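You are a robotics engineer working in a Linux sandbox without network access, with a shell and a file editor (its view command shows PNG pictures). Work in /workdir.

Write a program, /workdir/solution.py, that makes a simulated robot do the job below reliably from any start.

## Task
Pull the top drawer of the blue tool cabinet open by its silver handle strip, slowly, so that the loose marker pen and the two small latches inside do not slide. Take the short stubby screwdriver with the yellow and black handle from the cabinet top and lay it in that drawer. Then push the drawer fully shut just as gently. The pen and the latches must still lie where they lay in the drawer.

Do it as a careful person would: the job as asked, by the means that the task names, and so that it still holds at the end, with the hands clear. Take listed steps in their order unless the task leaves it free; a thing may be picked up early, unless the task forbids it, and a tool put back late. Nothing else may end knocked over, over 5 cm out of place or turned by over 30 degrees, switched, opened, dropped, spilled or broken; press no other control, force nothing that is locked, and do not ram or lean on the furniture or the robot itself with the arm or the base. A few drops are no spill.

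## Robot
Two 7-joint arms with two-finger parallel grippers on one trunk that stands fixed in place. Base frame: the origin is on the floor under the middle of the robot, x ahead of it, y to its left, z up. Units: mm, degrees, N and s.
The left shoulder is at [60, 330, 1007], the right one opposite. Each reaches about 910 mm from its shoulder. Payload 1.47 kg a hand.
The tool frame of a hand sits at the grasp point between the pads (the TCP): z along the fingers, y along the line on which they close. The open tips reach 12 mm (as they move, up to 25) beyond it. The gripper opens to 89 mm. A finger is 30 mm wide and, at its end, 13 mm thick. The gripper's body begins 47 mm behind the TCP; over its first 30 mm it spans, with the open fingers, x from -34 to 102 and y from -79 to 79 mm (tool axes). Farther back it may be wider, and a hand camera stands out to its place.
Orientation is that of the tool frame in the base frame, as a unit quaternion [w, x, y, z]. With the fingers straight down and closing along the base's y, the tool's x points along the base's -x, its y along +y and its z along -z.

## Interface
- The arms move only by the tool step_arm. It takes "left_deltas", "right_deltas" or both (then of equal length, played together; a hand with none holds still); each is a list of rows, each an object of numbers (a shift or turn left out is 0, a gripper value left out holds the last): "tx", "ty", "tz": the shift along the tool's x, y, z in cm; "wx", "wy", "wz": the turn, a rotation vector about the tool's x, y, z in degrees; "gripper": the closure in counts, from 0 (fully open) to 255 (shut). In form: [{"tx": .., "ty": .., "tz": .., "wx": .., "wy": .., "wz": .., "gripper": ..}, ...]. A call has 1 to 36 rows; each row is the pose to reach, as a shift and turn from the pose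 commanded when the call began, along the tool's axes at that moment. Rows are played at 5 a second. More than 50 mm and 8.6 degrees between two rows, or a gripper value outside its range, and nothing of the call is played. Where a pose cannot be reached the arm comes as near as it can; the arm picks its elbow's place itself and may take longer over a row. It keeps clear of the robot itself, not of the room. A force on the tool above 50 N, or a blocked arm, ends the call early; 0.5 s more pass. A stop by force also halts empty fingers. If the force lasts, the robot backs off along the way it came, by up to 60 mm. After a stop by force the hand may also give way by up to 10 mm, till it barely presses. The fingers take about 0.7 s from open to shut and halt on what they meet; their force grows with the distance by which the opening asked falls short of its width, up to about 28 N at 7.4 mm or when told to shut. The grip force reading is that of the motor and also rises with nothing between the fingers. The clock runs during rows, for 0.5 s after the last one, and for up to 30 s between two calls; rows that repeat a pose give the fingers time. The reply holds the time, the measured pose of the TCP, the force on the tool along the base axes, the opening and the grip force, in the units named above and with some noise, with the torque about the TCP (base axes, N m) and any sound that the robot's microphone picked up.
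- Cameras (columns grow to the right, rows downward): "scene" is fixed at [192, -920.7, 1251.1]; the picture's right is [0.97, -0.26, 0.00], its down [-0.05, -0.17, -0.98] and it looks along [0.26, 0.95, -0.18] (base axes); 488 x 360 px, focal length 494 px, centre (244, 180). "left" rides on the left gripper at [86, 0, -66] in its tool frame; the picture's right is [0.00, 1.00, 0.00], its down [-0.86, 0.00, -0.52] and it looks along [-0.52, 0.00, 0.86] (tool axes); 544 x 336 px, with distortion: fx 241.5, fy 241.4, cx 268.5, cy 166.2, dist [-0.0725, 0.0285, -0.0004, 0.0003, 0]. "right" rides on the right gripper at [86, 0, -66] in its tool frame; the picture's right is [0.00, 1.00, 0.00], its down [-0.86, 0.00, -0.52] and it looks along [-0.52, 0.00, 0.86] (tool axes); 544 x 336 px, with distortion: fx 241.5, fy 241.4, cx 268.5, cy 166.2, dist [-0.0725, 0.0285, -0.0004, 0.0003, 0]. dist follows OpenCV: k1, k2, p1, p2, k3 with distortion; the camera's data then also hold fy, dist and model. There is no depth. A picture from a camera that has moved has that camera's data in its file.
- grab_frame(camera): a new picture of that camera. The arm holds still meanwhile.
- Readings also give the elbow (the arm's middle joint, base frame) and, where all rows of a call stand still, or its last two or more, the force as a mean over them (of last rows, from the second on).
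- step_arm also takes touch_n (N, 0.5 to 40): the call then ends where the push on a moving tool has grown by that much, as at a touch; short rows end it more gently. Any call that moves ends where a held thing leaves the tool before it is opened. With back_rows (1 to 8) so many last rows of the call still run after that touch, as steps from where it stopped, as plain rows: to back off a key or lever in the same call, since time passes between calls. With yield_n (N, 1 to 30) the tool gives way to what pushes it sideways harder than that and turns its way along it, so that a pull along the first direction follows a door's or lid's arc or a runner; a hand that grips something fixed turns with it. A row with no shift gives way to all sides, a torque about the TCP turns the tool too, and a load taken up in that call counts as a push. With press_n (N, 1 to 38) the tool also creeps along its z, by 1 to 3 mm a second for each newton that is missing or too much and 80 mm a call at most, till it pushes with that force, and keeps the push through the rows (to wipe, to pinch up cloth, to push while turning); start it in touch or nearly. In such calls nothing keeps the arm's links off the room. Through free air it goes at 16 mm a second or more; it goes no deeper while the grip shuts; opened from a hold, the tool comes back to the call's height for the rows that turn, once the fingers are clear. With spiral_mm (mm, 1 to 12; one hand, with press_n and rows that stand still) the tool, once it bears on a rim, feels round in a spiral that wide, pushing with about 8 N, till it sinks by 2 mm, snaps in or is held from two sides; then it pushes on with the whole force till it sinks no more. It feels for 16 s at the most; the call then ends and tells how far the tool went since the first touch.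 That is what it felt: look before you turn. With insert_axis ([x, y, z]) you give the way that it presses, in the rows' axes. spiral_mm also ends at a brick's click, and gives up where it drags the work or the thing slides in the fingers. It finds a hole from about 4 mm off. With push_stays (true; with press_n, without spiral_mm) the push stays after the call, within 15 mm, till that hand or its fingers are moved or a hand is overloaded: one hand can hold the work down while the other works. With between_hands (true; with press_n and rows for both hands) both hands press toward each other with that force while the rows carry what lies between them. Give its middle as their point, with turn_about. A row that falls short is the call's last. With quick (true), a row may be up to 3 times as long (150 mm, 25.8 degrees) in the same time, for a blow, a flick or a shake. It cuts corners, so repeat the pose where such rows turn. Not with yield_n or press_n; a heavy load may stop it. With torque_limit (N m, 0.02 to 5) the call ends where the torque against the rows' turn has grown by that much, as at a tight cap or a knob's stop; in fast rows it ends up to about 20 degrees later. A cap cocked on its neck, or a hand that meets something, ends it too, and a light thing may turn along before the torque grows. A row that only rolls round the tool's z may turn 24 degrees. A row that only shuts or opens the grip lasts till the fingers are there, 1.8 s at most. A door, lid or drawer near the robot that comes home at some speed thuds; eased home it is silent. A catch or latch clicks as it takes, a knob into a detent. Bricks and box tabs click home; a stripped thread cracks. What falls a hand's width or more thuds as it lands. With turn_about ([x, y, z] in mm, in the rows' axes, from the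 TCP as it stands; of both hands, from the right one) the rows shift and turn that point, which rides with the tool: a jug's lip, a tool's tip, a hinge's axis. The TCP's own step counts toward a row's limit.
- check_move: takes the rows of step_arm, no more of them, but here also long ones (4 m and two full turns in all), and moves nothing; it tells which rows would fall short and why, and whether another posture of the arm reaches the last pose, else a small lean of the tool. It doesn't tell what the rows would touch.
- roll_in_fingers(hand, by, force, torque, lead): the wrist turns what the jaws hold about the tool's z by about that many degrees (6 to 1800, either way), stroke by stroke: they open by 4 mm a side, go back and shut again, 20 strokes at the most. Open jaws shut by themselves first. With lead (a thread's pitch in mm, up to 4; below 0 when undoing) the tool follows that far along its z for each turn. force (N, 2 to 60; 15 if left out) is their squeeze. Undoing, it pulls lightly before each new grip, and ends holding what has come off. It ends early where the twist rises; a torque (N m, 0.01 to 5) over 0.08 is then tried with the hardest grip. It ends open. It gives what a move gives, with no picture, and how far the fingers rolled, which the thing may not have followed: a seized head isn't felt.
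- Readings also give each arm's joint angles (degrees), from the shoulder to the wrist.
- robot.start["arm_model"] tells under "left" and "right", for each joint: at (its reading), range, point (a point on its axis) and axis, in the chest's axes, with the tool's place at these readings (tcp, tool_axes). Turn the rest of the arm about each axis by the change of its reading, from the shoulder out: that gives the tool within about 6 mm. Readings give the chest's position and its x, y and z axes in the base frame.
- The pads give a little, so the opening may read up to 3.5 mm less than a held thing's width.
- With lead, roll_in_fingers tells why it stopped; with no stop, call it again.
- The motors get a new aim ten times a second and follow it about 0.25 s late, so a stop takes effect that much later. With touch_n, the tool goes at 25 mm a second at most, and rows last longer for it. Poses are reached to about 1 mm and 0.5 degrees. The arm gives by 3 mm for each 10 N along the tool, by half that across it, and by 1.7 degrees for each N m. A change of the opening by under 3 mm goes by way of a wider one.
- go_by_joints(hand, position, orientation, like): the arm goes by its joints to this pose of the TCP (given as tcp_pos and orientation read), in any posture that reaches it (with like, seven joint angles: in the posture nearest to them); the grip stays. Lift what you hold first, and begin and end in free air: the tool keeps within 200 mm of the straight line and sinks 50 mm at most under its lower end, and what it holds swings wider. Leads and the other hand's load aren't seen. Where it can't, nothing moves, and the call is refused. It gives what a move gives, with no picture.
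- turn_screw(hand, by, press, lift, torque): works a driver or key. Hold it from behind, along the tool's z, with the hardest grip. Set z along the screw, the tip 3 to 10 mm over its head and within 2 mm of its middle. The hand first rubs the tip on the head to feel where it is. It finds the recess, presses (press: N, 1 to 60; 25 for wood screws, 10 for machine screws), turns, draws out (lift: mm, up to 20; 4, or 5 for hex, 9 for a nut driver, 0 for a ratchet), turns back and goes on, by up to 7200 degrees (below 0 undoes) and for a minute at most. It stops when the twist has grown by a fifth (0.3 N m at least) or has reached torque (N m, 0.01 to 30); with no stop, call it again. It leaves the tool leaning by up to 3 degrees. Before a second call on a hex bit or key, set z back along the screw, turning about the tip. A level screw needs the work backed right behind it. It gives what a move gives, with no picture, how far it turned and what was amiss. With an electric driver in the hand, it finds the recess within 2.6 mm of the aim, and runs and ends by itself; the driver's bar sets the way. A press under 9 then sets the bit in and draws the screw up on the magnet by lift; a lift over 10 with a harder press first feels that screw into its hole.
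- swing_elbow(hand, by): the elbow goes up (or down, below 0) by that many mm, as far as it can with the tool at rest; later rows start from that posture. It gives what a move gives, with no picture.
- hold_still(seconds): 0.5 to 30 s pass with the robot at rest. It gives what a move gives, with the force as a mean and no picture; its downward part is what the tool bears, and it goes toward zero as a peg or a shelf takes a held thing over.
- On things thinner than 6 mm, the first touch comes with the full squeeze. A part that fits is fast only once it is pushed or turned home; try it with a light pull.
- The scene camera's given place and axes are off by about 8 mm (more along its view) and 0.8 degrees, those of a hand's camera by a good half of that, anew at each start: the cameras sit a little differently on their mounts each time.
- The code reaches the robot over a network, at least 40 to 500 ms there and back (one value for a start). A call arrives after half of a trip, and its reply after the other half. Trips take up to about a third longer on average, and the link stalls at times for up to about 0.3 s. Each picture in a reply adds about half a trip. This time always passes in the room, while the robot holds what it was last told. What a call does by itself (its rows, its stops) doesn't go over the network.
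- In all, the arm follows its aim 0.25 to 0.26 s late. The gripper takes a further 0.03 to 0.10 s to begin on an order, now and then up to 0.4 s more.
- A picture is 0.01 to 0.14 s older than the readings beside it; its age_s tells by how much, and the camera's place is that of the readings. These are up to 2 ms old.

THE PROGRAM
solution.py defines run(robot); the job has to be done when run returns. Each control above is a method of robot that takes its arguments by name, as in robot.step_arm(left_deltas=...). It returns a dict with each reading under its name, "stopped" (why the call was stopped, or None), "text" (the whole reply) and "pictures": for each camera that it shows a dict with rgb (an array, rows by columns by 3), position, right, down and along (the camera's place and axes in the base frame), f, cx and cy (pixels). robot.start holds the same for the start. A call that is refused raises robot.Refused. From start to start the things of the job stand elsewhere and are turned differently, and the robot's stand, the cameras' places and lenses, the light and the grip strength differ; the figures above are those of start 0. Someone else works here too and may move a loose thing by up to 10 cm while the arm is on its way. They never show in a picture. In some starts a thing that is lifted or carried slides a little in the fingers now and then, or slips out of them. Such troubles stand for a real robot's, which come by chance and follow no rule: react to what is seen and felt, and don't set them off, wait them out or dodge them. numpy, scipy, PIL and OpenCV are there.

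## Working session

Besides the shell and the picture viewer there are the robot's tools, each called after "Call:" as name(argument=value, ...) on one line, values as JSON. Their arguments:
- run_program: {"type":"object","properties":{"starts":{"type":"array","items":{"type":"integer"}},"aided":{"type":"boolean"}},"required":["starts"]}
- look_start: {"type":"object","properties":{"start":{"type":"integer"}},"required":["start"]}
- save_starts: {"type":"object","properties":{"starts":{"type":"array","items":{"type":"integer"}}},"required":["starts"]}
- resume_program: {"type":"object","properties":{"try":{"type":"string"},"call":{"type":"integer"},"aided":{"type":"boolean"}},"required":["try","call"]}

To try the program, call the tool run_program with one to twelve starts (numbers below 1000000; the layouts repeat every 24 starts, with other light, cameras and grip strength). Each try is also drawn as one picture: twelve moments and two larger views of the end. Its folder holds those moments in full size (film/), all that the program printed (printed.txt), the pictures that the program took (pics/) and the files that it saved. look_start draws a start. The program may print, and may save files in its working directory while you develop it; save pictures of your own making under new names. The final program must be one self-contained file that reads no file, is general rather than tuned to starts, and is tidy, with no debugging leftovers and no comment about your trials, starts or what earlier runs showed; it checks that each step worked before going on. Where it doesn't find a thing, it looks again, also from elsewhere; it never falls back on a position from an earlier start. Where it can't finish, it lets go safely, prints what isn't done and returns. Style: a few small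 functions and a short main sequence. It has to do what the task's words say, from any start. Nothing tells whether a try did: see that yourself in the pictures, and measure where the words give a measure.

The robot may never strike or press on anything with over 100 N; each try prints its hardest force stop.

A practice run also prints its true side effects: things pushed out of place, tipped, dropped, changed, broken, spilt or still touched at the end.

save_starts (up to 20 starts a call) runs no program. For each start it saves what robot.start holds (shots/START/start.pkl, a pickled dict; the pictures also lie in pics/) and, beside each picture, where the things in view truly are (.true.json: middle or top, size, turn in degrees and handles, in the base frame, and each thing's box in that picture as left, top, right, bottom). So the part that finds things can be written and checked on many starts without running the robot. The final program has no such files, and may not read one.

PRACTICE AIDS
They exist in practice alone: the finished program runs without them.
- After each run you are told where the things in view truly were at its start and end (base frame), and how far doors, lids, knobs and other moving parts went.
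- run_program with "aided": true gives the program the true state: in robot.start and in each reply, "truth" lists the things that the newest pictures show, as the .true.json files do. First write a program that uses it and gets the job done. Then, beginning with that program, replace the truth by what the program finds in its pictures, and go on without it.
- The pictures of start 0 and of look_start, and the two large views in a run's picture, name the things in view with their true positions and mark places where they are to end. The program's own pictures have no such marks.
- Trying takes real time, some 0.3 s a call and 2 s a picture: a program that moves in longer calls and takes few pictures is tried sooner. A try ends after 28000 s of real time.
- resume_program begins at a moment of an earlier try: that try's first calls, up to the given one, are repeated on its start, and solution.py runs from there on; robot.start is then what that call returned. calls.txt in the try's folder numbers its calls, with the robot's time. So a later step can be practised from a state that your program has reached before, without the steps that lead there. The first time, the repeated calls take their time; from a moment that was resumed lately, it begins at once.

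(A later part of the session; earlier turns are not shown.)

View /tmp/m.png

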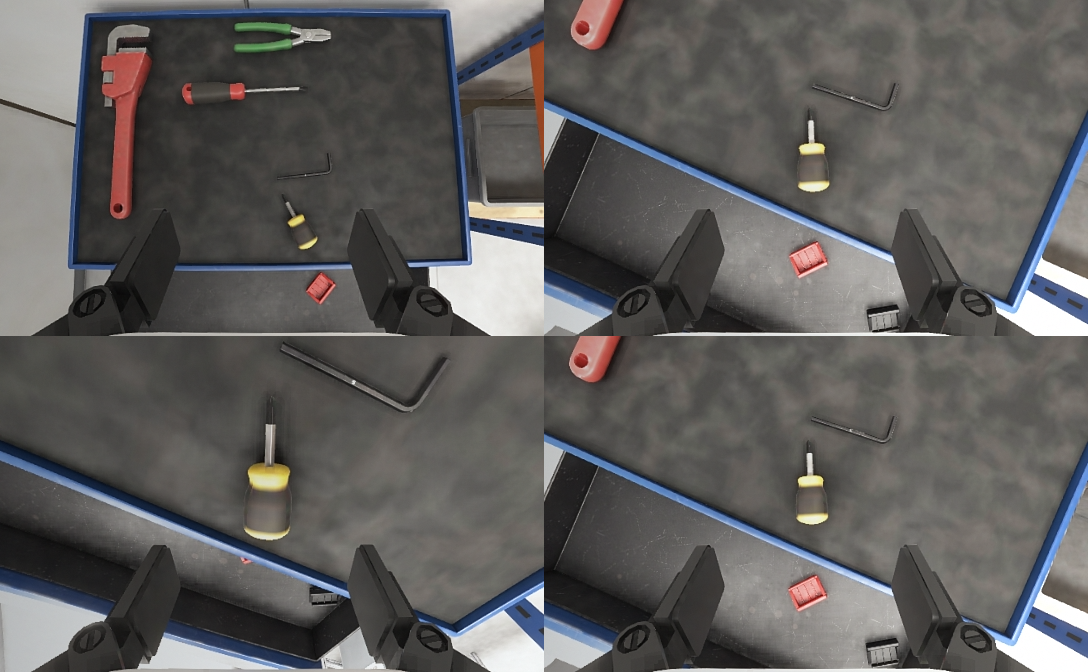

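```bash
cd /workdir/dev; cat src/a_head.py src/b_see.py
```

```text
"""Open the tool cabinet's top drawer, lay the stubby screwdriver in it and shut it again.

Units are mm, degrees and N; poses are 4 x 4 matrices. Once the cabinet is found, all poses are in
its frame: origin on the floor under the middle of its front, x into it, y to its left, z up.
"""
import contextlib
import itertools

import cv2
import numpy as np
from scipy import ndimage
from scipy.optimize import least_squares
from scipy.spatial.transform import Rotation

# The cabinet and its top drawer.
DEPTH, HALF_WIDTH, RIM_WIDTH = 460, 343, 9
WALL_X, SIDE_ROOM = 490, 430            # the wrist's room, between the wall and the rack
MAT_Z, RIM_Z, TOOLS_Z = 960, 970, 993
STRIP_Z, STRIP_OUT = 916, 34
DRAWER_HALF_WIDTH, PANEL_THICKNESS = 300, 19
FLOOR_Z, CONTENTS_Z, PANEL_Z = 852, 872, 934
TRAVELS, CATCH_LENGTH = (240, 220, 200), 24

# The screwdriver, from the middle of its handle: place along the axis, radius, look from there on.
DARK, YELLOW, STEEL = 0, 1, 2
PROFILE = np.array([(-25.5, 0, YELLOW), (-24.5, 8, YELLOW), (-21, 14.5, YELLOW), (-17, 17.3, YELLOW),
                    (-13.5, 17.3, DARK), (8, 16.3, DARK), (17.5, 13, YELLOW), (25, 14, YELLOW),
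                    (29, 10, YELLOW), (30, 3.2, STEEL), (56, 3.2, DARK), (69, 1, DARK)])
AXIS_HEIGHT, AXIS_DIP = 16.5, 4

# The robot.
FULL_OPENING, TIP_REACH, FINGER_HALF_WIDTH = 89, 25, 15
WRIST_BACK, WRIST_OFFSET, WRIST_REACH = 247, 76, 640
CAMERA_PLACE, CAMERA_LEAN = (86, 0, -66), 31.2
MAST = (-125, 0, 0)
PULL_POSTURE = np.array([50, 10, 0, 130, -130, 70, 70])     # elbow up, hand level
GIVE = 0.15                             # of the arm, sideways, mm/N
CARRY_Z, HOVER_Z, LOW_LIFT = 1040, 1120, 35
TIP_HEIGHT = 3                          # of the fingertips over the mat, for a deep grip
CREEP, GLIDE = 3.5, 12                  # mean speeds of the drawer in its catch and beyond it, mm/s
STRIP_WIDTHS, STRIP_OPENING, STRIP_BITE, RETREAT = (19, 29), 52, 25, 35
HANDLE_WIDTHS, HANDLE_OPENINGS = (22, 66), (50, 58, 68, 82)

# Maps of the cabinet from above.
CELL = 2
MAP_X, MAP_Y = np.mgrid[-400:540:CELL, -420:420:CELL]
ON_MAT = (np.abs(MAP_X - DEPTH / 2) < DEPTH / 2 - RIM_WIDTH) & (np.abs(MAP_Y) < HALF_WIDTH - RIM_WIDTH)


class Trouble(Exception):
    """A step of the job did not work."""


# ---------------------------------------------------------------- geometry

def shift(x=0.0, y=0.0, z=0.0):
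    """Translations; the arguments may be arrays."""
    offset = np.stack(np.broadcast_arrays(x, y, z), -1)
    pose = np.tile(np.eye(4), offset.shape[:-1] + (1, 1))
    pose[..., :3, 3] = offset
    return pose


def turn(axis, degrees):
    """Rotations about x, y or z; the angle may be an array."""
    i, j = {"x": (1, 2), "y": (2, 0), "z": (0, 1)}[axis]
    angle = np.radians(degrees)
    pose = np.tile(np.eye(4), np.shape(angle) + (1, 1))
    pose[..., i, i] = pose[..., j, j] = np.cos(angle)
    pose[..., j, i], pose[..., i, j] = np.sin(angle), -np.sin(angle)
    return pose


def hand_down(heading, pitch=0.0, roll=0.0):
    """Fingers down with the camera toward heading; pitch swings the fingertips that way."""
    return turn("z", heading) @ turn("x", roll) @ turn("y", -pitch) @ turn("x", 180)


def apply(pose, points):
    return np.asarray(points) @ np.swapaxes(pose[..., :3, :3], -1, -2) + pose[..., None, :3, 3]


def heading_of(vector):
    return np.degrees(np.arctan2(vector[1], vector[0]))


def grid(*axes):
    """All combinations of the given values, one row each."""
    return np.array(list(itertools.product(*axes)), float)


# ---------------------------------------------------------------- seeing

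def sample(picture, layers, points):
    """Values of picture-sized layers where the points appear; 0 outside of the picture."""
    local = apply(picture["view"], points)
    depth = np.maximum(local[..., 2], 1e-3)
    x, y = (np.clip(local[..., i] / depth, -2, 2) for i in (0, 1))
    k1, k2, p1, p2, k3 = picture["dist"]
    r = x * x + y * y
    gain = 1 + r * (k1 + r * (k2 + r * k3))
    column = picture["cx"] + picture["f"] * (x * gain + 2 * p1 * x * y + p2 * (r + 2 * x * x))
    row = picture["cy"] + picture["fy"] * (y * gain + 2 * p2 * x * y + p1 * (r + 2 * y * y))
    return cv2.remap(np.float32(layers), np.float32(column), np.float32(row), cv2.INTER_LINEAR)


def in_frame(picture, frame):
    """The picture with the transform that takes points of that frame into its camera."""
    camera = shift(*picture["position"])
    camera[:3, :3] = np.transpose([picture["right"], picture["down"], picture["along"]])
    return dict(picture, view=np.linalg.inv(camera) @ frame)


def from_above(picture, layers, z):
    return sample(picture, layers, np.stack(np.broadcast_arrays(MAP_X, MAP_Y, z), -1))


def ramp(value, low, high):
    return np.clip((value - low) / (high - low), 0, 1)


def best_fit(score, guesses, steps):
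    """The level pose, near one of the guesses (x, y, yaw), with the highest score; and that score."""
    def rate(rows):
        parts = np.array_split(rows, len(rows) // 1000 + 1)
        return np.concatenate([score(shift(p[:, 0], p[:, 1]) @ turn("z", p[:, 2])) for p in parts])

    around = grid(*[(0, -1, 1)] * 3) * steps
    found = guesses[np.argsort(-rate(guesses))[:12]]
    for scale in np.repeat(0.5 ** np.arange(1, 6), 2):
        near = found[:, None] + around * scale
        found = near[np.arange(len(near)), rate(near.reshape(-1, 3)).reshape(len(near), -1).argmax(1)]
    scores = rate(found)
    x, y, yaw = found[scores.argmax()]
    return shift(x, y) @ turn("z", yaw), scores.max()


def blueness(picture):
    red, green, blue = np.moveaxis(np.float32(picture["rgb"]), -1, 0)
    return ramp((blue - red) / (red + green + blue + 30), 0.07, 0.17)


def see_cabinet(pictures):
    """The cabinet's pose from the blue rim around its dark mat, or None."""
    inner = HALF_WIDTH - RIM_WIDTH
    front = grid([RIM_WIDTH], np.linspace(-inner + 15, inner - 15, 24), [RIM_Z])
    side = grid(np.linspace(30, 330, 10), [inner], [MAT_Z + 3])
    rim = np.vstack([front - (6, 0, 0), side + (0, 6, 4), (side + (0, 6, 4)) * (1, -1, 1)])
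    mat = np.vstack([front + (6, 0, 0), side - (0, 6, 3), (side - (0, 6, 3)) * (1, -1, 1)])
    layers = []
    for picture in pictures:
        blue = blueness(picture)
        dark = ramp(picture["rgb"].mean(2), 140, 100) * (1 - blue)
        layers.append([ndimage.gaussian_filter(layer, 1.5) for layer in (blue, dark)])

    def score(poses):
        return np.mean([sample(picture, blue, apply(poses, rim)) * sample(picture, dark, apply(poses, mat))
                        for picture, (blue, dark) in zip(pictures, layers)], (0, 2))

    guesses = grid(range(350, 850, 10), range(-450, 451, 25), range(-70, 71, 2))
    pose, quality = best_fit(score, guesses, (10, 25, 2))
    return pose if quality > 0.25 else None


def screwdriver_surface():
    """Points on the screwdriver, their normals scaled by area, and their looks."""
    points, normals, looks = [], [], []
    angles = np.radians(range(-140, 141, 20))
    for (x0, r0, look), (x1, r1, _) in zip(PROFILE, PROFILE[1:]):
        rings = int(np.hypot(x1 - x0, r1 - r0) // 5 + 1)
        for part, angle in grid((np.arange(rings) + 0.5) / rings, angles):
            radius, out = r0 + part * (r1 - r0), np.array([0, np.sin(angle), np.cos(angle)])
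            points.append((x0 + part * (x1 - x0), 0, 0) + radius * out)
            normals.append(((r0 - r1, 0, 0) + (x1 - x0) * out) * radius * (angles[1] - angles[0]) / rings)
            looks.append(int(look))
    lying = turn("y", AXIS_DIP)
    return apply(shift(z=AXIS_HEIGHT) @ lying, points), apply(lying, normals), np.array(looks)


def balanced(picture, region, z):
    """The picture's colours, tinted so that the ground in that region is grey; and that grey."""
    seen = from_above(picture, picture["rgb"], z)[region]
    seen = seen[seen.min(1) > 0]
    ground = np.maximum(np.median(seen, 0), 10) if len(seen) else np.full(3, 64.0)
    return picture["rgb"] * ground.mean() / ground + 1, ground.mean()


def see_screwdriver(picture, region, z):
    """The pose of the screwdriver lying at height z within that region of the map, or None."""
    colours, ground = balanced(picture, region, z)
    light = colours[..., :2].min(2)
    bright = ramp(light, min(1.5 * ground, 175), min(2.1 * ground, 210)) * ramp(light / colours.max(2), 0.6, 0.75)
    tinted = bright * ramp(1 - colours[..., 2] / colours[..., 1], 0.1, 0.22)
    glare = ndimage.binary_propagation(tinted > 0.7, mask=picture["rgb"][..., :2].min(2) > 235)
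    yellow = np.maximum(tinted, glare)
    seen = from_above(picture, yellow, z + AXIS_HEIGHT) * region
    spots = ndimage.gaussian_filter(seen, 10 / CELL)
    if spots.max() < 0.04:
        return None
    peak = np.unravel_index(spots.argmax(), spots.shape)
    camera = np.linalg.inv(picture["view"])[:3, 3] - (MAP_X[peak], MAP_Y[peak], z + AXIS_HEIGHT)
    camera /= np.linalg.norm(camera)
    area = seen[np.hypot(MAP_X - MAP_X[peak], MAP_Y - MAP_Y[peak]) < 70].sum() * CELL ** 2 * camera[2]
    layers = ndimage.gaussian_filter(np.dstack([1 - yellow, yellow, bright * (1 - tinted)]), (0.6, 0.6, 0))
    points, normals, looks = screwdriver_surface()
    parts = np.eye(3)[looks]

    def score(poses):
        poses = shift(z=z) @ poses
        facing = np.maximum(camera @ poses[:, :3, :3] @ normals.T, 0)
        match = sample(picture, layers, apply(poses, points))[:, np.arange(len(looks)), looks]
        found, expected = (facing * match) @ parts, facing @ parts + 1
        expected[:, YELLOW] = (expected[:, YELLOW] + area) / 2
        return (found / expected) @ (0.25, 0.6, 0.15)

    guesses = grid(range(-36, 37, 6), range(-36, 37, 6), range(0, 360, 15)) + (MAP_X[peak], MAP_Y[peak], 0)
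    pose, quality = best_fit(score, guesses, (6, 6, 15))
    return shift(z=z) @ pose if quality > 0.55 else None


def see_things(picture, region, z):
    """Maps of what stands out from the grey ground: what is coloured, what is bright and what is dark."""
    colours, level = balanced(picture, region, z)
    colours = ndimage.gaussian_filter(from_above(picture, colours, z + 10), (0.7, 0.7, 0))
    grey = colours.mean(2)
    coarse = np.where(region & (grey > 0), grey, level)[::5, ::5]
    ground = cv2.resize(ndimage.median_filter(coarse, 11), grey.shape[::-1])
    shade = np.minimum(ndimage.grey_opening(grey, 4), 1.25 * ground) * region
    return (region & (np.ptp(colours, axis=2) > 0.25 * np.maximum(grey, ground)),
            region & (grey > np.minimum(1.5 * ground, 210)),
            region & (shade < 0.8 * ndimage.grey_closing(shade, 70 // CELL)))


def outline(screwdriver):
    """Map of the ground that the screwdriver covers."""
    local = apply(np.linalg.inv(screwdriver), np.stack([MAP_X, MAP_Y, 0 * MAP_X], -1))
    return np.abs(local[..., 1]) < np.interp(local[..., 0], PROFILE[:, 0], PROFILE[:, 1], left=0, right=0)


def see_tools(picture, screwdriver):
    """Map of the rim and the other tools on the cabinet top; a dark grip joins two red ends."""
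    coloured, bright, _ = see_things(picture, ON_MAT, MAT_Z)
    tools = np.uint8(coloured | bright | ~ON_MAT)
    colours = from_above(picture, balanced(picture, ON_MAT, MAT_Z)[0], MAT_Z + AXIS_HEIGHT)
    red = ON_MAT & (colours[..., 0] > colours[..., 1] + 45)
    _, _, stats, centres = cv2.connectedComponentsWithStats(np.uint8(red))
    areas = stats[:, cv2.CC_STAT_AREA] * CELL ** 2
    for a, b in itertools.combinations(centres[(areas > 80) & (areas < 1600)], 2):
        if np.linalg.norm(a - b) * CELL < 115:
            cv2.line(tools, np.int32(a), np.int32(b), 1, 32 // CELL)
    return (tools > 0) & ~(ON_MAT & ndimage.binary_dilation(outline(screwdriver), iterations=3))


def drawer_floor(opening, inside=0):
    """Map of the floor of the open drawer, up to that far inside of the cabinet."""
    return (MAP_X > PANEL_THICKNESS - opening) & (MAP_X < inside) & (np.abs(MAP_Y) < DRAWER_HALF_WIDTH)


def floor_in_view(picture, opening):
    """Map of the drawer's floor that the cabinet top leaves in view, less a border."""
    x, _, z = np.linalg.inv(picture["view"])[:3, 3]
    return ndimage.binary_erosion(drawer_floor(opening, x * (PANEL_Z - CONTENTS_Z) / (PANEL_Z - z)), iterations=3)


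def see_contents(picture, opening):
    """Maps of the coloured things and of all things in the drawer, without the floor's scratches."""
    coloured, bright, dark = see_things(picture, floor_in_view(picture, opening), FLOOR_Z)
    coloured, bright = (ndimage.binary_opening(things, iterations=2) for things in (coloured, bright))
    return coloured, coloured | bright | ndimage.binary_opening(dark)


def same_contents(before, after, opening):
    """Whether the coloured things in the open part of the drawer are still seen in their places."""
    then, now = see_contents(before, opening)[0], see_contents(after, opening)[1]
    gone = then & drawer_floor(opening) & ~ndimage.binary_dilation(now, iterations=16 // CELL)
    return gone.sum() * CELL ** 2 < 200


def see_panel(picture, opening):
    """Whether the blue front panel of the drawer is seen that far out of the cabinet."""
    points = grid(np.arange(-8, 28, 3) - opening, range(-250, 251, 20), [PANEL_Z]).reshape(12, -1, 3)
    return sample(picture, blueness(picture), points).mean(1).max() > 0.15
```

```bash
cd /workdir/dev; cat src/c_arm.py src/d_plan.py
```

```text
# ---------------------------------------------------------------- moving

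class Arm:
    """One arm with its hand camera. Poses are in self.frame."""

    def __init__(self, robot, side):
        self.robot, self.side, self.reply = robot, side, robot.start
        self.model = {key: np.array(value) for key, value in robot.start["arm_model"][side].items()}
        self.chest = shift(*robot.start["chest position"])
        self.chest[:3, :3] = np.transpose(robot.start["chest axes"])
        self.left = 1 if side == "left" else -1
        self.frame = np.eye(4)

    def read(self, name):
        return np.array(self.reply[f"{self.side}_{name}"])

    def from_base(self, point):
        return apply(np.linalg.inv(self.frame), [point])[0]

    @property
    def pose(self):
        pose = shift(*self.read("tcp_pos"))
        pose[:3, :3] = Rotation.from_quat(np.roll(self.read("orientation"), -1)).as_matrix()
        return np.linalg.inv(self.frame) @ pose

    @property
    def force(self):
        return self.read("ft_force") @ self.frame[:3, :3]

    @property
    def shoulder(self):
        return self.from_base(apply(self.chest, self.model["point"])[0])

    @property
    def rest(self):
        """Where the hand waits: high up, before its own shoulder and a little outward."""
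        base = shift(*apply(self.chest, self.model["point"])[0]) @ shift(220, 90 * self.left, 260)
        return np.linalg.inv(self.frame) @ base @ hand_down(20 * self.left)

    @property
    def parked(self):
        return np.linalg.norm((self.pose - self.rest)[:3, 3]) < 20

    def forward(self, joints):
        moved = np.linalg.inv(self.frame) @ self.chest
        turns = Rotation.from_rotvec(self.model["axis"] * (joints - self.model["at"])[:, None], degrees=True)
        for rotation, point in zip(turns.as_matrix(), self.model["point"]):
            step = shift(*(point - rotation @ point))
            step[:3, :3] = rotation
            moved = moved @ step
        tool = shift(*self.model["tcp"])
        tool[:3, :3] = self.model["tool_axes"].T
        return moved @ tool

    def stretch(self, poses):
        """The distance from the shoulder to the wrist that these poses need."""
        to_shoulder = self.shoulder - poses[..., :3, 3] + WRIST_BACK * poses[..., :3, 2]
        along = (to_shoulder * poses[..., :3, 2]).sum(-1)
        return np.hypot(along, np.sqrt((to_shoulder ** 2).sum(-1) - along ** 2) - WRIST_OFFSET)

    def posture(self, pose, near=None):
        """Joint angles for the pose, near the given ones or else elbow up; None if there are none."""
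        if near is None:
            bearing = heading_of((self.frame @ pose)[:3, 3] - apply(self.frame, [self.shoulder])[0])
            near = np.array([-self.left * bearing, 0, 0, 90, 0, 70, 0])

        def error(joints):
            off = np.linalg.inv(pose) @ self.forward(joints)
            twist = Rotation.from_matrix(off[:3, :3]).as_rotvec(degrees=True)
            return np.r_[off[:3, 3], 3 * twist, (joints - near) * (0.02, 0.01, 0.03, 0.01, 0.01, 0.01, 0.001)]

        found = least_squares(error, near, method="lm", xtol=1e-4, max_nfev=400)
        low, high = self.model["range"].T
        fits = np.linalg.norm(found.fun[:6]) < 1 and np.all((found.x > low + 8) & (found.x < high - 8))
        return found.x if fits else None

    def follows(self, poses, near=None):
        """The posture at the first of the poses if the arm can go on through all of them, else None."""
        first = joints = self.posture(poses[0], near)
        for pose in poses[1:]:
            joints = None if joints is None else self.posture(pose, joints)
        return None if joints is None else first

    def play(self, rows, **options):
        self.reply = self.robot.step_arm(**{f"{self.side}_deltas": rows}, **options)
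        return not self.reply["stopped"]

    def line(self, goal, speed=150, **options):
        """Move straight to the goal with a soft start and end. False if the move was stopped."""
        change = np.linalg.inv(self.pose) @ goal
        way, twist = change[:3, 3], Rotation.from_matrix(change[:3, :3]).as_rotvec(degrees=True)
        count = int(np.clip(max(5 * np.linalg.norm(way) / speed, np.linalg.norm(twist) / 5) + 1, 3, 34))
        shares = (1 - np.cos(np.pi * np.r_[1:count + 1, count, count] / count)) / 2
        keys = ("tx", "ty", "tz", "wx", "wy", "wz")
        return self.play([dict(zip(keys, (np.r_[way / 10, twist] * s).tolist())) for s in shares], **options)

    def travel(self, goal, speed=150):
        """A straight move through free air, which has to arrive; a slip may be reported this late."""
        if not self.line(goal, speed) and "left the tool" in self.reply["stopped"]:
            self.line(goal, speed)
        if self.reply["stopped"] or np.linalg.norm((self.pose - goal)[:3, 3]) > 10:
            raise Trouble(f"the {self.side} hand did not get through: {self.reply['stopped'] or 'out of reach'}")

    def swing(self, goal, near=None):
        """Go by the joints, high above the cabinet, into a posture near the given one."""
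        self.rise()
        joints, base = self.posture(goal, near), self.frame @ goal
        if joints is None:
            raise Trouble(f"the {self.side} arm has no posture for its next move")
        self.reply = self.robot.go_by_joints(
            hand=self.side, position=base[:3, 3].tolist(), like=joints.tolist(),
            orientation=np.roll(Rotation.from_matrix(base[:3, :3]).as_quat(), 1).tolist())
        if self.reply["stopped"]:
            raise Trouble(f"the {self.side} arm was stopped: {self.reply['stopped']}")

    def rise(self):
        """Go up to hovering height; where the reach is short, backward along the fingers."""
        pose = self.pose
        if pose[2, 3] < HOVER_Z - 30:
            goal = shift(z=HOVER_Z - pose[2, 3]) @ pose
            self.travel(goal if self.stretch(goal) < WRIST_REACH - 20 else hover(pose))

    def park(self):
        if not self.parked:
            self.swing(self.rest)

    def set_opening(self, width, rows=1):
        """Open or shut the fingers to that width, gradually if over several rows."""
        widths = np.r_[np.linspace(self.read("gripper_width"), width, rows + 1)[1:], width, width]
        self.play([{"gripper": int(np.clip(255 * (1 - w / FULL_OPENING), 0, 255))} for w in widths])

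    def holds(self, least, most):
        return least < self.read("gripper_width") < most and self.read("grip_force") > 5

    def look(self):
        return in_frame(self.robot.grab_frame(camera=self.side)["pictures"][self.side], self.frame)


def hover(pose):
    """The pose drawn back along the fingers up to hovering height."""
    return pose @ shift(z=(HOVER_Z - pose[..., 2, 3]) / pose[..., 2, 2])


def set_frame(arms, frame):
    for arm in arms:
        arm.frame = frame


def alone(arms, arm):
    """That arm, with the other one out of its way."""
    for other in arms:
        if other is not arm:
            other.park()
    return arm


def look_at(arms, point, height, heading=None, least_slant=0):
    """A picture of the point from that much higher, as steep as can be; None if out of reach."""
    for slant, arm in itertools.product(range(least_slant, 46, 5), sorted(arms, key=lambda one: one.parked)):
        toward = heading_of(point - arm.shoulder) if heading is None else heading
        camera = shift(*point) @ hand_down(toward, slant) @ shift(z=-height / np.cos(np.radians(slant)))
        pose = camera @ turn("y", CAMERA_LEAN) @ shift(*np.negative(CAMERA_PLACE))
        joints = arm.posture(pose) if arm.stretch(pose) < WRIST_REACH - 20 else None
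        if joints is not None:
            alone(arms, arm).swing(pose, joints)
            return arm.look()
    return None


# ---------------------------------------------------------------- planning

def tip_reach(opening):
    """How far the fingertips stand beyond the TCP at that opening."""
    return TIP_REACH - 13 * (opening / FULL_OPENING) ** 2.8


def hand_points(opening):
    """Points that outline the hand, in its tool frame."""
    inner = opening / 2
    boxes = [((-15, 15), (inner, inner + 13), (-8, tip_reach(opening))),    # fingertip
             ((-15, 15), (inner, inner + 20), (-45, -15)),                  # finger
             ((-13, 13), (25, 79), (-95, -45)),                             # linkage
             ((-34, 34), (0, 55), (-155, -47)),                             # body
             ((-56, -34), (0, 22), (-122, -82)),                            # plug
             ((72, 110), (0, 16), (-102, -60)),                             # camera
             ((-45, 45), (0, 45), (-290, -160))]                            # wrist
    half = np.vstack([grid(np.linspace(*x, 3), y, np.linspace(*z, 3)) for x, y, z in boxes])
    return np.vstack([half, half * (1, -1, 1)])


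def distance_map(taken):
    """Distance to the marked cells, negative inside of them."""
    if not taken.any():
        return np.full(taken.shape, 1000.0)
    return CELL * (ndimage.distance_transform_edt(~taken) - ndimage.distance_transform_edt(taken))


def cells_of(points):
    return (np.clip(np.rint((points[..., 0] - MAP_X[0, 0]) / CELL).astype(int), 0, MAP_X.shape[0] - 1),
            np.clip(np.rint((points[..., 1] - MAP_Y[0, 0]) / CELL).astype(int), 0, MAP_X.shape[1] - 1))


def clearance(points, obstacles):
    """The least gap between each set of points and the obstacles, given as (distance map, top)."""
    cells = cells_of(points)
    return np.min([np.maximum(distance[cells], points[..., 2] - top).min(-1) for distance, top in obstacles], 0)


def room_to_pull(arm, other, pose, way):
    """How far the hand keeps from the mast, the shoulders and its reach while it draws back that way."""
    mast, path = arm.from_base(MAST), shift(np.linspace(-way, 0, 7)) @ pose
    gaps = [np.linalg.norm((apply(path, [part]) - point)[..., :2], axis=-1).min() - least
            for part, point, least in (((0, 0, -WRIST_BACK), mast, 135),
                                       ((-WRIST_OFFSET, 0, -WRIST_BACK), mast, 155),
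                                       ((0, 0, -WRIST_BACK), arm.shoulder, 270),
                                       ((0, 0, -WRIST_BACK), other.shoulder, 240),
                                       (CAMERA_PLACE, other.shoulder, 185))]
    return min(*gaps, WRIST_REACH - 50 - arm.stretch(pose))


def plan_pull(arms):
    """An arm, its level pose at the front of the strip, and how far it can pull.

    The drawer comes out close to the robot, so the hand needs the most room that there is between
    the mast and the shoulders; it may slant inward for that, with its camera trailing.
    """
    for travel in TRAVELS:
        options, way = [], travel + RETREAT
        for (arm, other), y, slant in itertools.product((arms, arms[::-1]), range(-220, 221, 10), (0, 15, 25, 35)):
            pose = shift(-STRIP_OUT, y, STRIP_Z) @ hand_down(-slant * arm.left, 90) @ turn("z", 90 * arm.left)
            room = room_to_pull(arm, other, pose, way)
            if room > -5:
                options.append((0.3 * slant + 0.02 * abs(y) - min(room, 30), arm, pose))
        for _, arm, pose in sorted(options, key=lambda option: option[0]):
            path = [shift(-x, 0, z - STRIP_Z) @ pose for x, z in (
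                (60, HOVER_Z), (60, STRIP_Z), (0, STRIP_Z), (way, STRIP_Z), (way, HOVER_Z))]
            if arm.follows(path, PULL_POSTURE) is not None:
                return arm, pose, travel
    raise Trouble("neither hand can follow the drawer's strip")


def plan_grips(arms, screwdriver, obstacles):
    """Ways to grip the handle, best first, as (arm, pose, opening).

    The hand is upright and square to the handle unless reach or the neighbours ask for more.
    """
    flip, skew, pitch, roll, aside, along = grid(
        (0, 180), range(-60, 61, 10), range(-10, 61, 10), (-16, -8, 0, 8, 16), (-4, 0, 4), (-5, 0, 5)).T
    turned = hand_down(flip + skew, pitch, roll)
    awkward = 0.15 * np.abs(pitch) + 0.02 * skew ** 2 + 0.08 * roll ** 2 + 0.5 * np.abs(aside) + 0.5 * np.abs(along)
    options = []
    for opening in HANDLE_OPENINGS:
        lowest = np.minimum(*[apply(turned, hand_points(w))[..., 2].min(1) for w in (opening, 34)])
        back = -13 * turned[:, :3, 2]
        poses = screwdriver @ shift(back[:, 0] + along, back[:, 1] + aside, TIP_HEIGHT - lowest) @ turned
        gap = np.min([clearance(apply(poses @ shift(z=-way), hand_points(opening)), obstacles)
                      for way in (0, 25, 50)], 0)
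        sideways = np.abs((hover(poses) @ shift(z=-WRIST_BACK))[:, 1, 3])
        for arm in arms:
            stretch = np.maximum(arm.stretch(shift(z=CARRY_Z - poses[:, 2, 3]) @ poses), arm.stretch(hover(poses)))
            cost = (awkward + 3 * np.maximum(8 - gap, 0) + 0.7 * np.maximum(14 - gap, 0) + 0.05 * opening
                    + 0.05 * np.maximum(stretch - 580, 0))
            usable = np.flatnonzero((stretch < WRIST_REACH) & (sideways < SIDE_ROOM))
            options += [(cost[i], arm, poses[i], opening) for i in usable]
    return [option[1:] for option in sorted(options, key=lambda option: option[0])]


def drawer_walls(opening):
    """The walls of the open drawer and the cabinet behind it, as obstacles."""
    floor = drawer_floor(opening) & (np.abs(MAP_Y) < DRAWER_HALF_WIDTH - 20)
    return [(distance_map(~floor), PANEL_Z), (distance_map(MAP_X > 0), TOOLS_Z)]


def at_ease(arm, poses):
    """Whether these poses in the drawer are neither too near, nor too far, nor too far across for the arm."""
    inward, stretch = -arm.left * (arm.frame @ poses)[..., 1, 3], arm.stretch(poses)
    return (inward < 170) & (stretch > 250) & (stretch < 600)


def plan_places(arm, grip, width, screwdriver, contents, opening):
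    """Poses of the hand that lay the screwdriver on free floor of the drawer, best first.

    There has to be room for it both as it lay and as the fingers may have squared it up.
    """
    x, y, yaw = grid(np.arange(50 - opening, -30, 12), range(-240, 241, 16), range(-150, 151, 15)).T
    spots = shift(x, y, FLOOR_Z) @ turn("z", yaw + heading_of(screwdriver[:3, 0]))
    held = np.linalg.inv(screwdriver) @ grip
    poses = spots @ held
    body, squared = screwdriver_surface()[0][::11], turn("z", heading_of(held[:3, 1]) % 180 - 90)
    points = np.vstack([apply(held, hand_points(width)), body, apply(squared, body)])
    furniture = drawer_walls(opening)
    walls = np.concatenate([clearance(apply(part, points), furniture) for part in np.array_split(spots, 20)])
    distance = distance_map(contents)
    low = points[points[:, 2] < CONTENTS_Z - FLOOR_Z + 15]
    free = distance[cells_of(apply(spots, low))].min(1)
    flown_over = np.minimum.accumulate(distance[::-1])[::-1][cells_of(spots[:, :3, 3])]
    inward = -arm.left * (arm.frame @ poses)[:, 1, 3]
    cost = (0.12 * np.abs(yaw) + 0.02 * np.abs(y - screwdriver[1, 3]) + 0.1 * np.maximum(inward - 50, 0)
            - 1.5 * np.minimum(walls, 30) - np.minimum(free, 45) - 0.3 * np.minimum(free, 100)
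            - 0.2 * np.minimum(flown_over, 90))
    usable = np.flatnonzero((walls > 12) & (free > 12) & at_ease(arm, poses))
    return poses[usable[np.argsort(cost[usable])]]


def carry_path(grip, place):
    """Up, over the cabinet top to its front edge, only then out over the drawer, and most of the way down."""
    above = shift(z=CARRY_Z - place[2, 3]) @ place
    return [shift(z=CARRY_Z - grip[2, 3]) @ grip, shift(70 - above[0, 3]) @ above, above, shift(z=LOW_LIFT) @ place]


def plan_transfer(arms, screwdriver, tools, contents, opening):
    """An arm, its posture above the grip, the grip, the fingers' opening and the place in the drawer."""
    obstacles = [(distance_map(tools | outline(screwdriver)), TOOLS_Z), (distance_map(MAP_X > WALL_X), 3000)]
    tried = set()
    for arm, grip, width in plan_grips(arms, screwdriver, obstacles):
        kind = (arm.side, *np.round(2 * grip[:3, :3].ravel()))
        if kind in tried or len(tried) > 40:
            continue
        tried.add(kind)
        if arm.follows([hover(grip), grip]) is None:
            continue
        places = plan_places(arm, grip, width, screwdriver, contents, opening)
        for place in places[:1500:100]:
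            joints = arm.follows([hover(grip), grip, *carry_path(grip, place), place])
            if joints is not None:
                return arm, joints, grip, width, place
    raise Trouble("there is no way to take the screwdriver to a free place in the drawer")


def plan_regrip(arms, screwdriver, contents, opening):
    """An arm, its posture, the grip and the fingers' opening within the drawer; None if there is no room."""
    own = outline(screwdriver)
    others = contents & ~ndimage.binary_dilation(own, iterations=4)
    around = [(distance_map(others), CONTENTS_Z), *drawer_walls(opening)]
    grips = plan_grips(arms, screwdriver, [(distance_map(own), FLOOR_Z + 2 * AXIS_HEIGHT), *around])
    for arm, grip, width in grips[:2000]:
        hand = [apply(grip @ shift(z=-way), hand_points(width if way < 60 else FULL_OPENING))
                for way in range(0, 181, 30)]
        if at_ease(arm, grip) and clearance(np.vstack(hand), around) > 10:
            joints = arm.follows([hover(grip), grip])
            if joints is not None:
                return arm, joints, grip, width
    return None
```

```bash
cd /workdir/dev; cat src/e_job.py; cat build.py; cat inject2.py
```

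```text
# ---------------------------------------------------------------- the drawer

def find_cabinet(robot, arms):
    """Make the cabinet's frame that of the arms, looking from other places if it is not in view."""
    frame = see_cabinet([in_frame(robot.start["pictures"][arm.side], np.eye(4)) for arm in arms])
    for y in (0, 200, -200):
        if frame is None:
            picture = look_at(arms, np.array([650, y, MAT_Z]), 420, 0, 20)
            frame = picture and see_cabinet([picture])
    if frame is None:
        raise Trouble("the cabinet was not found")
    set_frame(arms, frame)


def grip_strip(arm, pose, doubt):
    """Feel for the front of the strip, from doubt before the pose on, and pinch it; returns its x."""
    lead = np.abs(pose[0, :3]) @ (FINGER_HALF_WIDTH, 0, TIP_REACH)
    before = shift(-lead - doubt) @ pose
    arm.swing(shift(z=HOVER_Z - STRIP_Z) @ before, PULL_POSTURE)
    for _ in range(3):
        arm.travel(before, 100)
        arm.set_opening(0)
        if not arm.line(shift(doubt + 30) @ before, 9, touch_n=2):
            touched = shift(arm.pose[0, 3] - pose[0, 3]) @ pose
            arm.travel(shift(-5) @ touched, 30)
            arm.set_opening(STRIP_OPENING)
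            if arm.line(shift(STRIP_BITE) @ touched, 20, touch_n=8):
                arm.set_opening(STRIP_WIDTHS[1])
                arm.set_opening(0, rows=6)
                if arm.holds(*STRIP_WIDTHS):
                    return touched[0, 3] + lead
                arm.set_opening(STRIP_OPENING)
    raise Trouble("the drawer's strip could not be gripped")


def slide_drawer(arm, goal, speed):
    """Slide the held drawer till the hand is at that x, relieving the runners between strokes."""
    start = arm.pose[0, 3]
    for x in np.linspace(start, goal, int(abs(goal - start) / (6.5 * speed)) + 2)[1:]:
        arrived = arm.line(shift(x - arm.pose[0, 3], *GIVE * arm.force[1:]) @ arm.pose, speed)
        if not arrived or not arm.holds(*STRIP_WIDTHS):
            raise Trouble(f"the drawer did not slide: {arm.reply['stopped'] or 'the strip left the fingers'}")


def leave_strip(arm):
    arm.set_opening(STRIP_WIDTHS[1], rows=3)
    arm.set_opening(STRIP_OPENING)
    arm.travel(shift(-RETREAT) @ arm.pose, 40)
    arm.rise()
    arm.set_opening(FULL_OPENING)


def open_drawer(arms, arm, pose, travel):
    """Pull the drawer out; the touch and the runners correct the frame. Returns how far it is open."""
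    front = grip_strip(arm, pose, 30)
    set_frame(arms, arm.frame @ shift(front + STRIP_OUT))
    start = arm.pose
    slide_drawer(arm, start[0, 3] - CATCH_LENGTH, CREEP)
    slide_drawer(arm, start[0, 3] - travel, GLIDE)
    way = (start - arm.pose)[:3, 3]
    leave_strip(arm)
    set_frame(arms, arm.frame @ shift(y=start[1, 3]) @ turn("z", heading_of(way)) @ shift(y=-start[1, 3]))
    return np.linalg.norm(way[:2])


def shut_drawer(arm, pose, opening):
    """Push the drawer in, hold it back against its catch, and ease it on till it bears on its stop."""
    front = grip_strip(arm, shift(-opening) @ pose, 10)
    home = arm.pose[0, 3] - front - STRIP_OUT
    slide_drawer(arm, home - CATCH_LENGTH, GLIDE)
    slide_drawer(arm, home - 8, CREEP)
    for _ in range(16):
        arm.line(shift(2) @ arm.pose, CREEP)
        if arm.force[0] < -8:
            break
    bears, left_open = arm.force[0] < -8, home - arm.pose[0, 3]
    arm.line(shift(-3) @ arm.pose, CREEP)
    leave_strip(arm)
    if left_open > 3 or not bears:
        raise Trouble("the drawer did not come to its stop")


# ---------------------------------------------------------------- the screwdriver

def look_in_drawer(arms, opening, slant=10):
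    """A picture of the open drawer, and the screwdriver's pose if it lies in there."""
    for y in (0, 60, -60):
        picture = look_at(arms, np.array([-0.6 * opening, y, FLOOR_Z]), 380, 0, slant)
        if picture is not None and see_panel(picture, opening):
            return picture, see_screwdriver(picture, floor_in_view(picture, opening), FLOOR_Z)
    raise Trouble("the drawer is not seen open")


def look_on_top(arms, expected):
    """A close picture of the screwdriver on the cabinet top, and its pose; else None for both."""
    for y in (None, 0, 180, -180):
        if y is not None:
            picture = look_at(arms, np.array([170, y, MAT_Z]), 400, 0)
            expected = picture and see_screwdriver(picture, ON_MAT, MAT_Z)
        if expected is not None:
            picture = look_at(arms, expected[:3, 3], 270)
            found = picture and see_screwdriver(picture, ON_MAT, MAT_Z)
            if found is not None:
                return picture, found
    return None, None


def displacement(arm, screwdriver, region):
    """The small shift by which the screwdriver is now seen off that pose; None if it is gone."""
    seen = see_screwdriver(arm.look(), region, screwdriver[2, 3])
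    if seen is None or seen[:3, 0] @ screwdriver[:3, 0] < np.cos(np.radians(20)):
        return None
    offset = (seen - screwdriver)[:3, 3]
    return shift(*offset) if np.linalg.norm(offset) < 20 else None


def pick(arm, near, grip, width, screwdriver, region):
    """Grip the handle. False, with the hand drawn back, if it has been moved or was missed."""
    arm.swing(hover(grip), near)
    arm.travel(grip @ shift(z=-60))
    correction = displacement(arm, screwdriver, region)
    if correction is not None:
        grip = correction @ grip
        arm.set_opening(width)
        arm.travel(grip @ shift(z=-45), 60)
        arm.line(grip, 15, touch_n=4)
        if arm.pose[2, 3] < grip[2, 3] + 5 and displacement(arm, correction @ screwdriver, region) is not None:
            arm.set_opening(0, rows=8)
            if arm.holds(*HANDLE_WIDTHS):
                return True
            arm.set_opening(width)
        arm.travel(grip @ shift(z=-60), 60)
    arm.set_opening(FULL_OPENING)
    return False


def set_down(arm, lowest):
    """Lower the hand till something bears its load, and let go. False if the load was lost before."""
    arm.line(shift(z=lowest - arm.pose[2, 3]) @ arm.pose, 10, touch_n=2.5)
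    held = arm.holds(*HANDLE_WIDTHS)
    arm.set_opening(arm.read("gripper_width") + 6, rows=4)
    arm.set_opening(arm.read("gripper_width") + 12, rows=2)
    arm.travel(shift(z=40) @ arm.pose, 40)
    return held


def lay(arm, path):
    """Carry the screwdriver along the path and set it down below its end. False if it slipped out."""
    for pose in path:
        arrived = arm.line(pose, 70)
        if not arm.holds(*HANDLE_WIDTHS):
            break
        if not arrived or np.linalg.norm((arm.pose - pose)[:3, 3]) > 10:
            raise Trouble(f"the carry did not get through: {arm.reply['stopped'] or 'out of reach'}")
    laid = arm.holds(*HANDLE_WIDTHS) and set_down(arm, path[-1][2, 3] - LOW_LIFT - 8)
    if not laid:
        print("The screwdriver slipped out of the fingers.")
    arm.rise()
    arm.set_opening(FULL_OPENING)
    return laid


def bring_screwdriver(arms, drawer, opening):
    """Move the screwdriver till it is seen in the drawer; returns whether it was laid, that picture and its pose."""
    screwdriver, stowed, laid = None, None, False
    for _ in range(10):
        top, screwdriver = look_on_top(arms, screwdriver)
        if screwdriver is None:
            drawer, stowed = look_in_drawer(arms, opening, 30)
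        else:
            tools, contents = see_tools(top, screwdriver), see_contents(drawer, opening)[1]
            arm, near, grip, width, place = plan_transfer(arms, screwdriver, tools, contents, opening)
            if pick(alone(arms, arm), near, grip, width, screwdriver, ON_MAT):
                laid = lay(arm, carry_path(arm.pose, place))
                drawer, stowed = look_in_drawer(arms, opening)
        if stowed is not None:
            return laid, drawer, stowed
        if screwdriver is None:
            raise Trouble("the screwdriver was not found")
    raise Trouble("the screwdriver could not be moved")


def stow_screwdriver(arms, opening):
    """Lay the screwdriver in the drawer, taking it up again if it fell in; returns what is amiss."""
    first, _ = look_in_drawer(arms, opening)
    laid, drawer, stowed = bring_screwdriver(arms, first, opening)
    for _ in range(3):
        plan = not laid and stowed is not None and plan_regrip(arms, stowed, see_contents(drawer, opening)[1], opening)
        if not plan:
            break
        arm, near, grip, width = plan
        if pick(alone(arms, arm), near, grip, width, stowed, drawer_floor(opening)):
            laid = lay(arm, [shift(z=LOW_LIFT) @ arm.pose])
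        drawer, stowed = look_in_drawer(arms, opening)
    checks = {"lay the screwdriver down by hand, as it lies in the drawer where it fell": laid,
              "keep the pen and the latches where they lay": same_contents(first, drawer, opening)}
    return [what for what, passed in checks.items() if not passed]


# ---------------------------------------------------------------- the job

def let_go(arm):
    """Free the hand without dropping or dragging anything, and draw it back."""
    if arm.pose[2, 3] < RIM_Z and abs(arm.pose[2, 2]) < 0.2:
        leave_strip(arm)
    elif arm.holds(*HANDLE_WIDTHS):
        set_down(arm, FLOOR_Z)
    arm.park()


def run(robot):
    arms = [Arm(robot, "left"), Arm(robot, "right")]
    to_do = ["open the drawer", "lay the screwdriver in it", "shut the drawer"]
    try:
        find_cabinet(robot, arms)
        puller, pose, travel = plan_pull(arms)
        opening = open_drawer(arms, alone(arms, puller), pose, travel)
        to_do.pop(0)
        to_do += stow_screwdriver(arms, opening)
        to_do.pop(0)
        shut_drawer(alone(arms, puller), pose, opening)
        to_do.pop(0)
    except (Trouble, robot.Refused) as trouble:
        print(f"Stopped: {trouble}.")
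    for arm in arms:
        with contextlib.suppress(Trouble, robot.Refused):
            let_go(arm)
    print(f"Not done: {'; '.join(to_do)}." if to_do else "Done.")
import sys,re
s=''.join(open(f'/workdir/dev/src/{n}.py').read() for n in('a_head','b_see','c_arm','d_plan','e_job'))
if sys.argv[1:]!=['final']:
    names=[n for n in re.findall(r'^def (\w+)',s,re.M) if n!='see_things' and n.startswith(('see_','plan_pull','plan_transfer','plan_regrip','displacement','grip_strip','open_drawer','pick','same_','best_fit'))]
    s+=f'\nTRACED={names}\n'+open('/workdir/dev/spy.py').read()
open('/workdir/solution.py','w').write(s)

# a slip over the drawer, once
_lay, _did = lay, []
def lay(arm, path):
    if not _did and len(path) > 1:
        _did.append(1)
        rng = np.random.default_rng(int(abs(arm.robot.start['left_ft_force'][0] * 1000 + arm.pose[0, 3] * 100)))
        u = rng.uniform(0.6, 2.0)
        pts = [path[0], path[1]] + ([path[2]] if u > 1 else [])
        a, b = (path[2], path[3]) if u > 1 else (path[1], path[2])
        pts.append(shift(*((b - a)[:3, 3] * (u % 1))) @ a)
        for pose in pts:
            arm.line(pose, 70)
            if not arm.holds(*HANDLE_WIDTHS):
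                _did.clear(); return _lay(arm, [arm.pose])
        note('   INJECT at', arm.pose[:3, 3])
        arm.set_opening(arm.read('gripper_width') + 10); arm.set_opening(0)
        return _lay(arm, [arm.pose])
    return _lay(arm, path)
```

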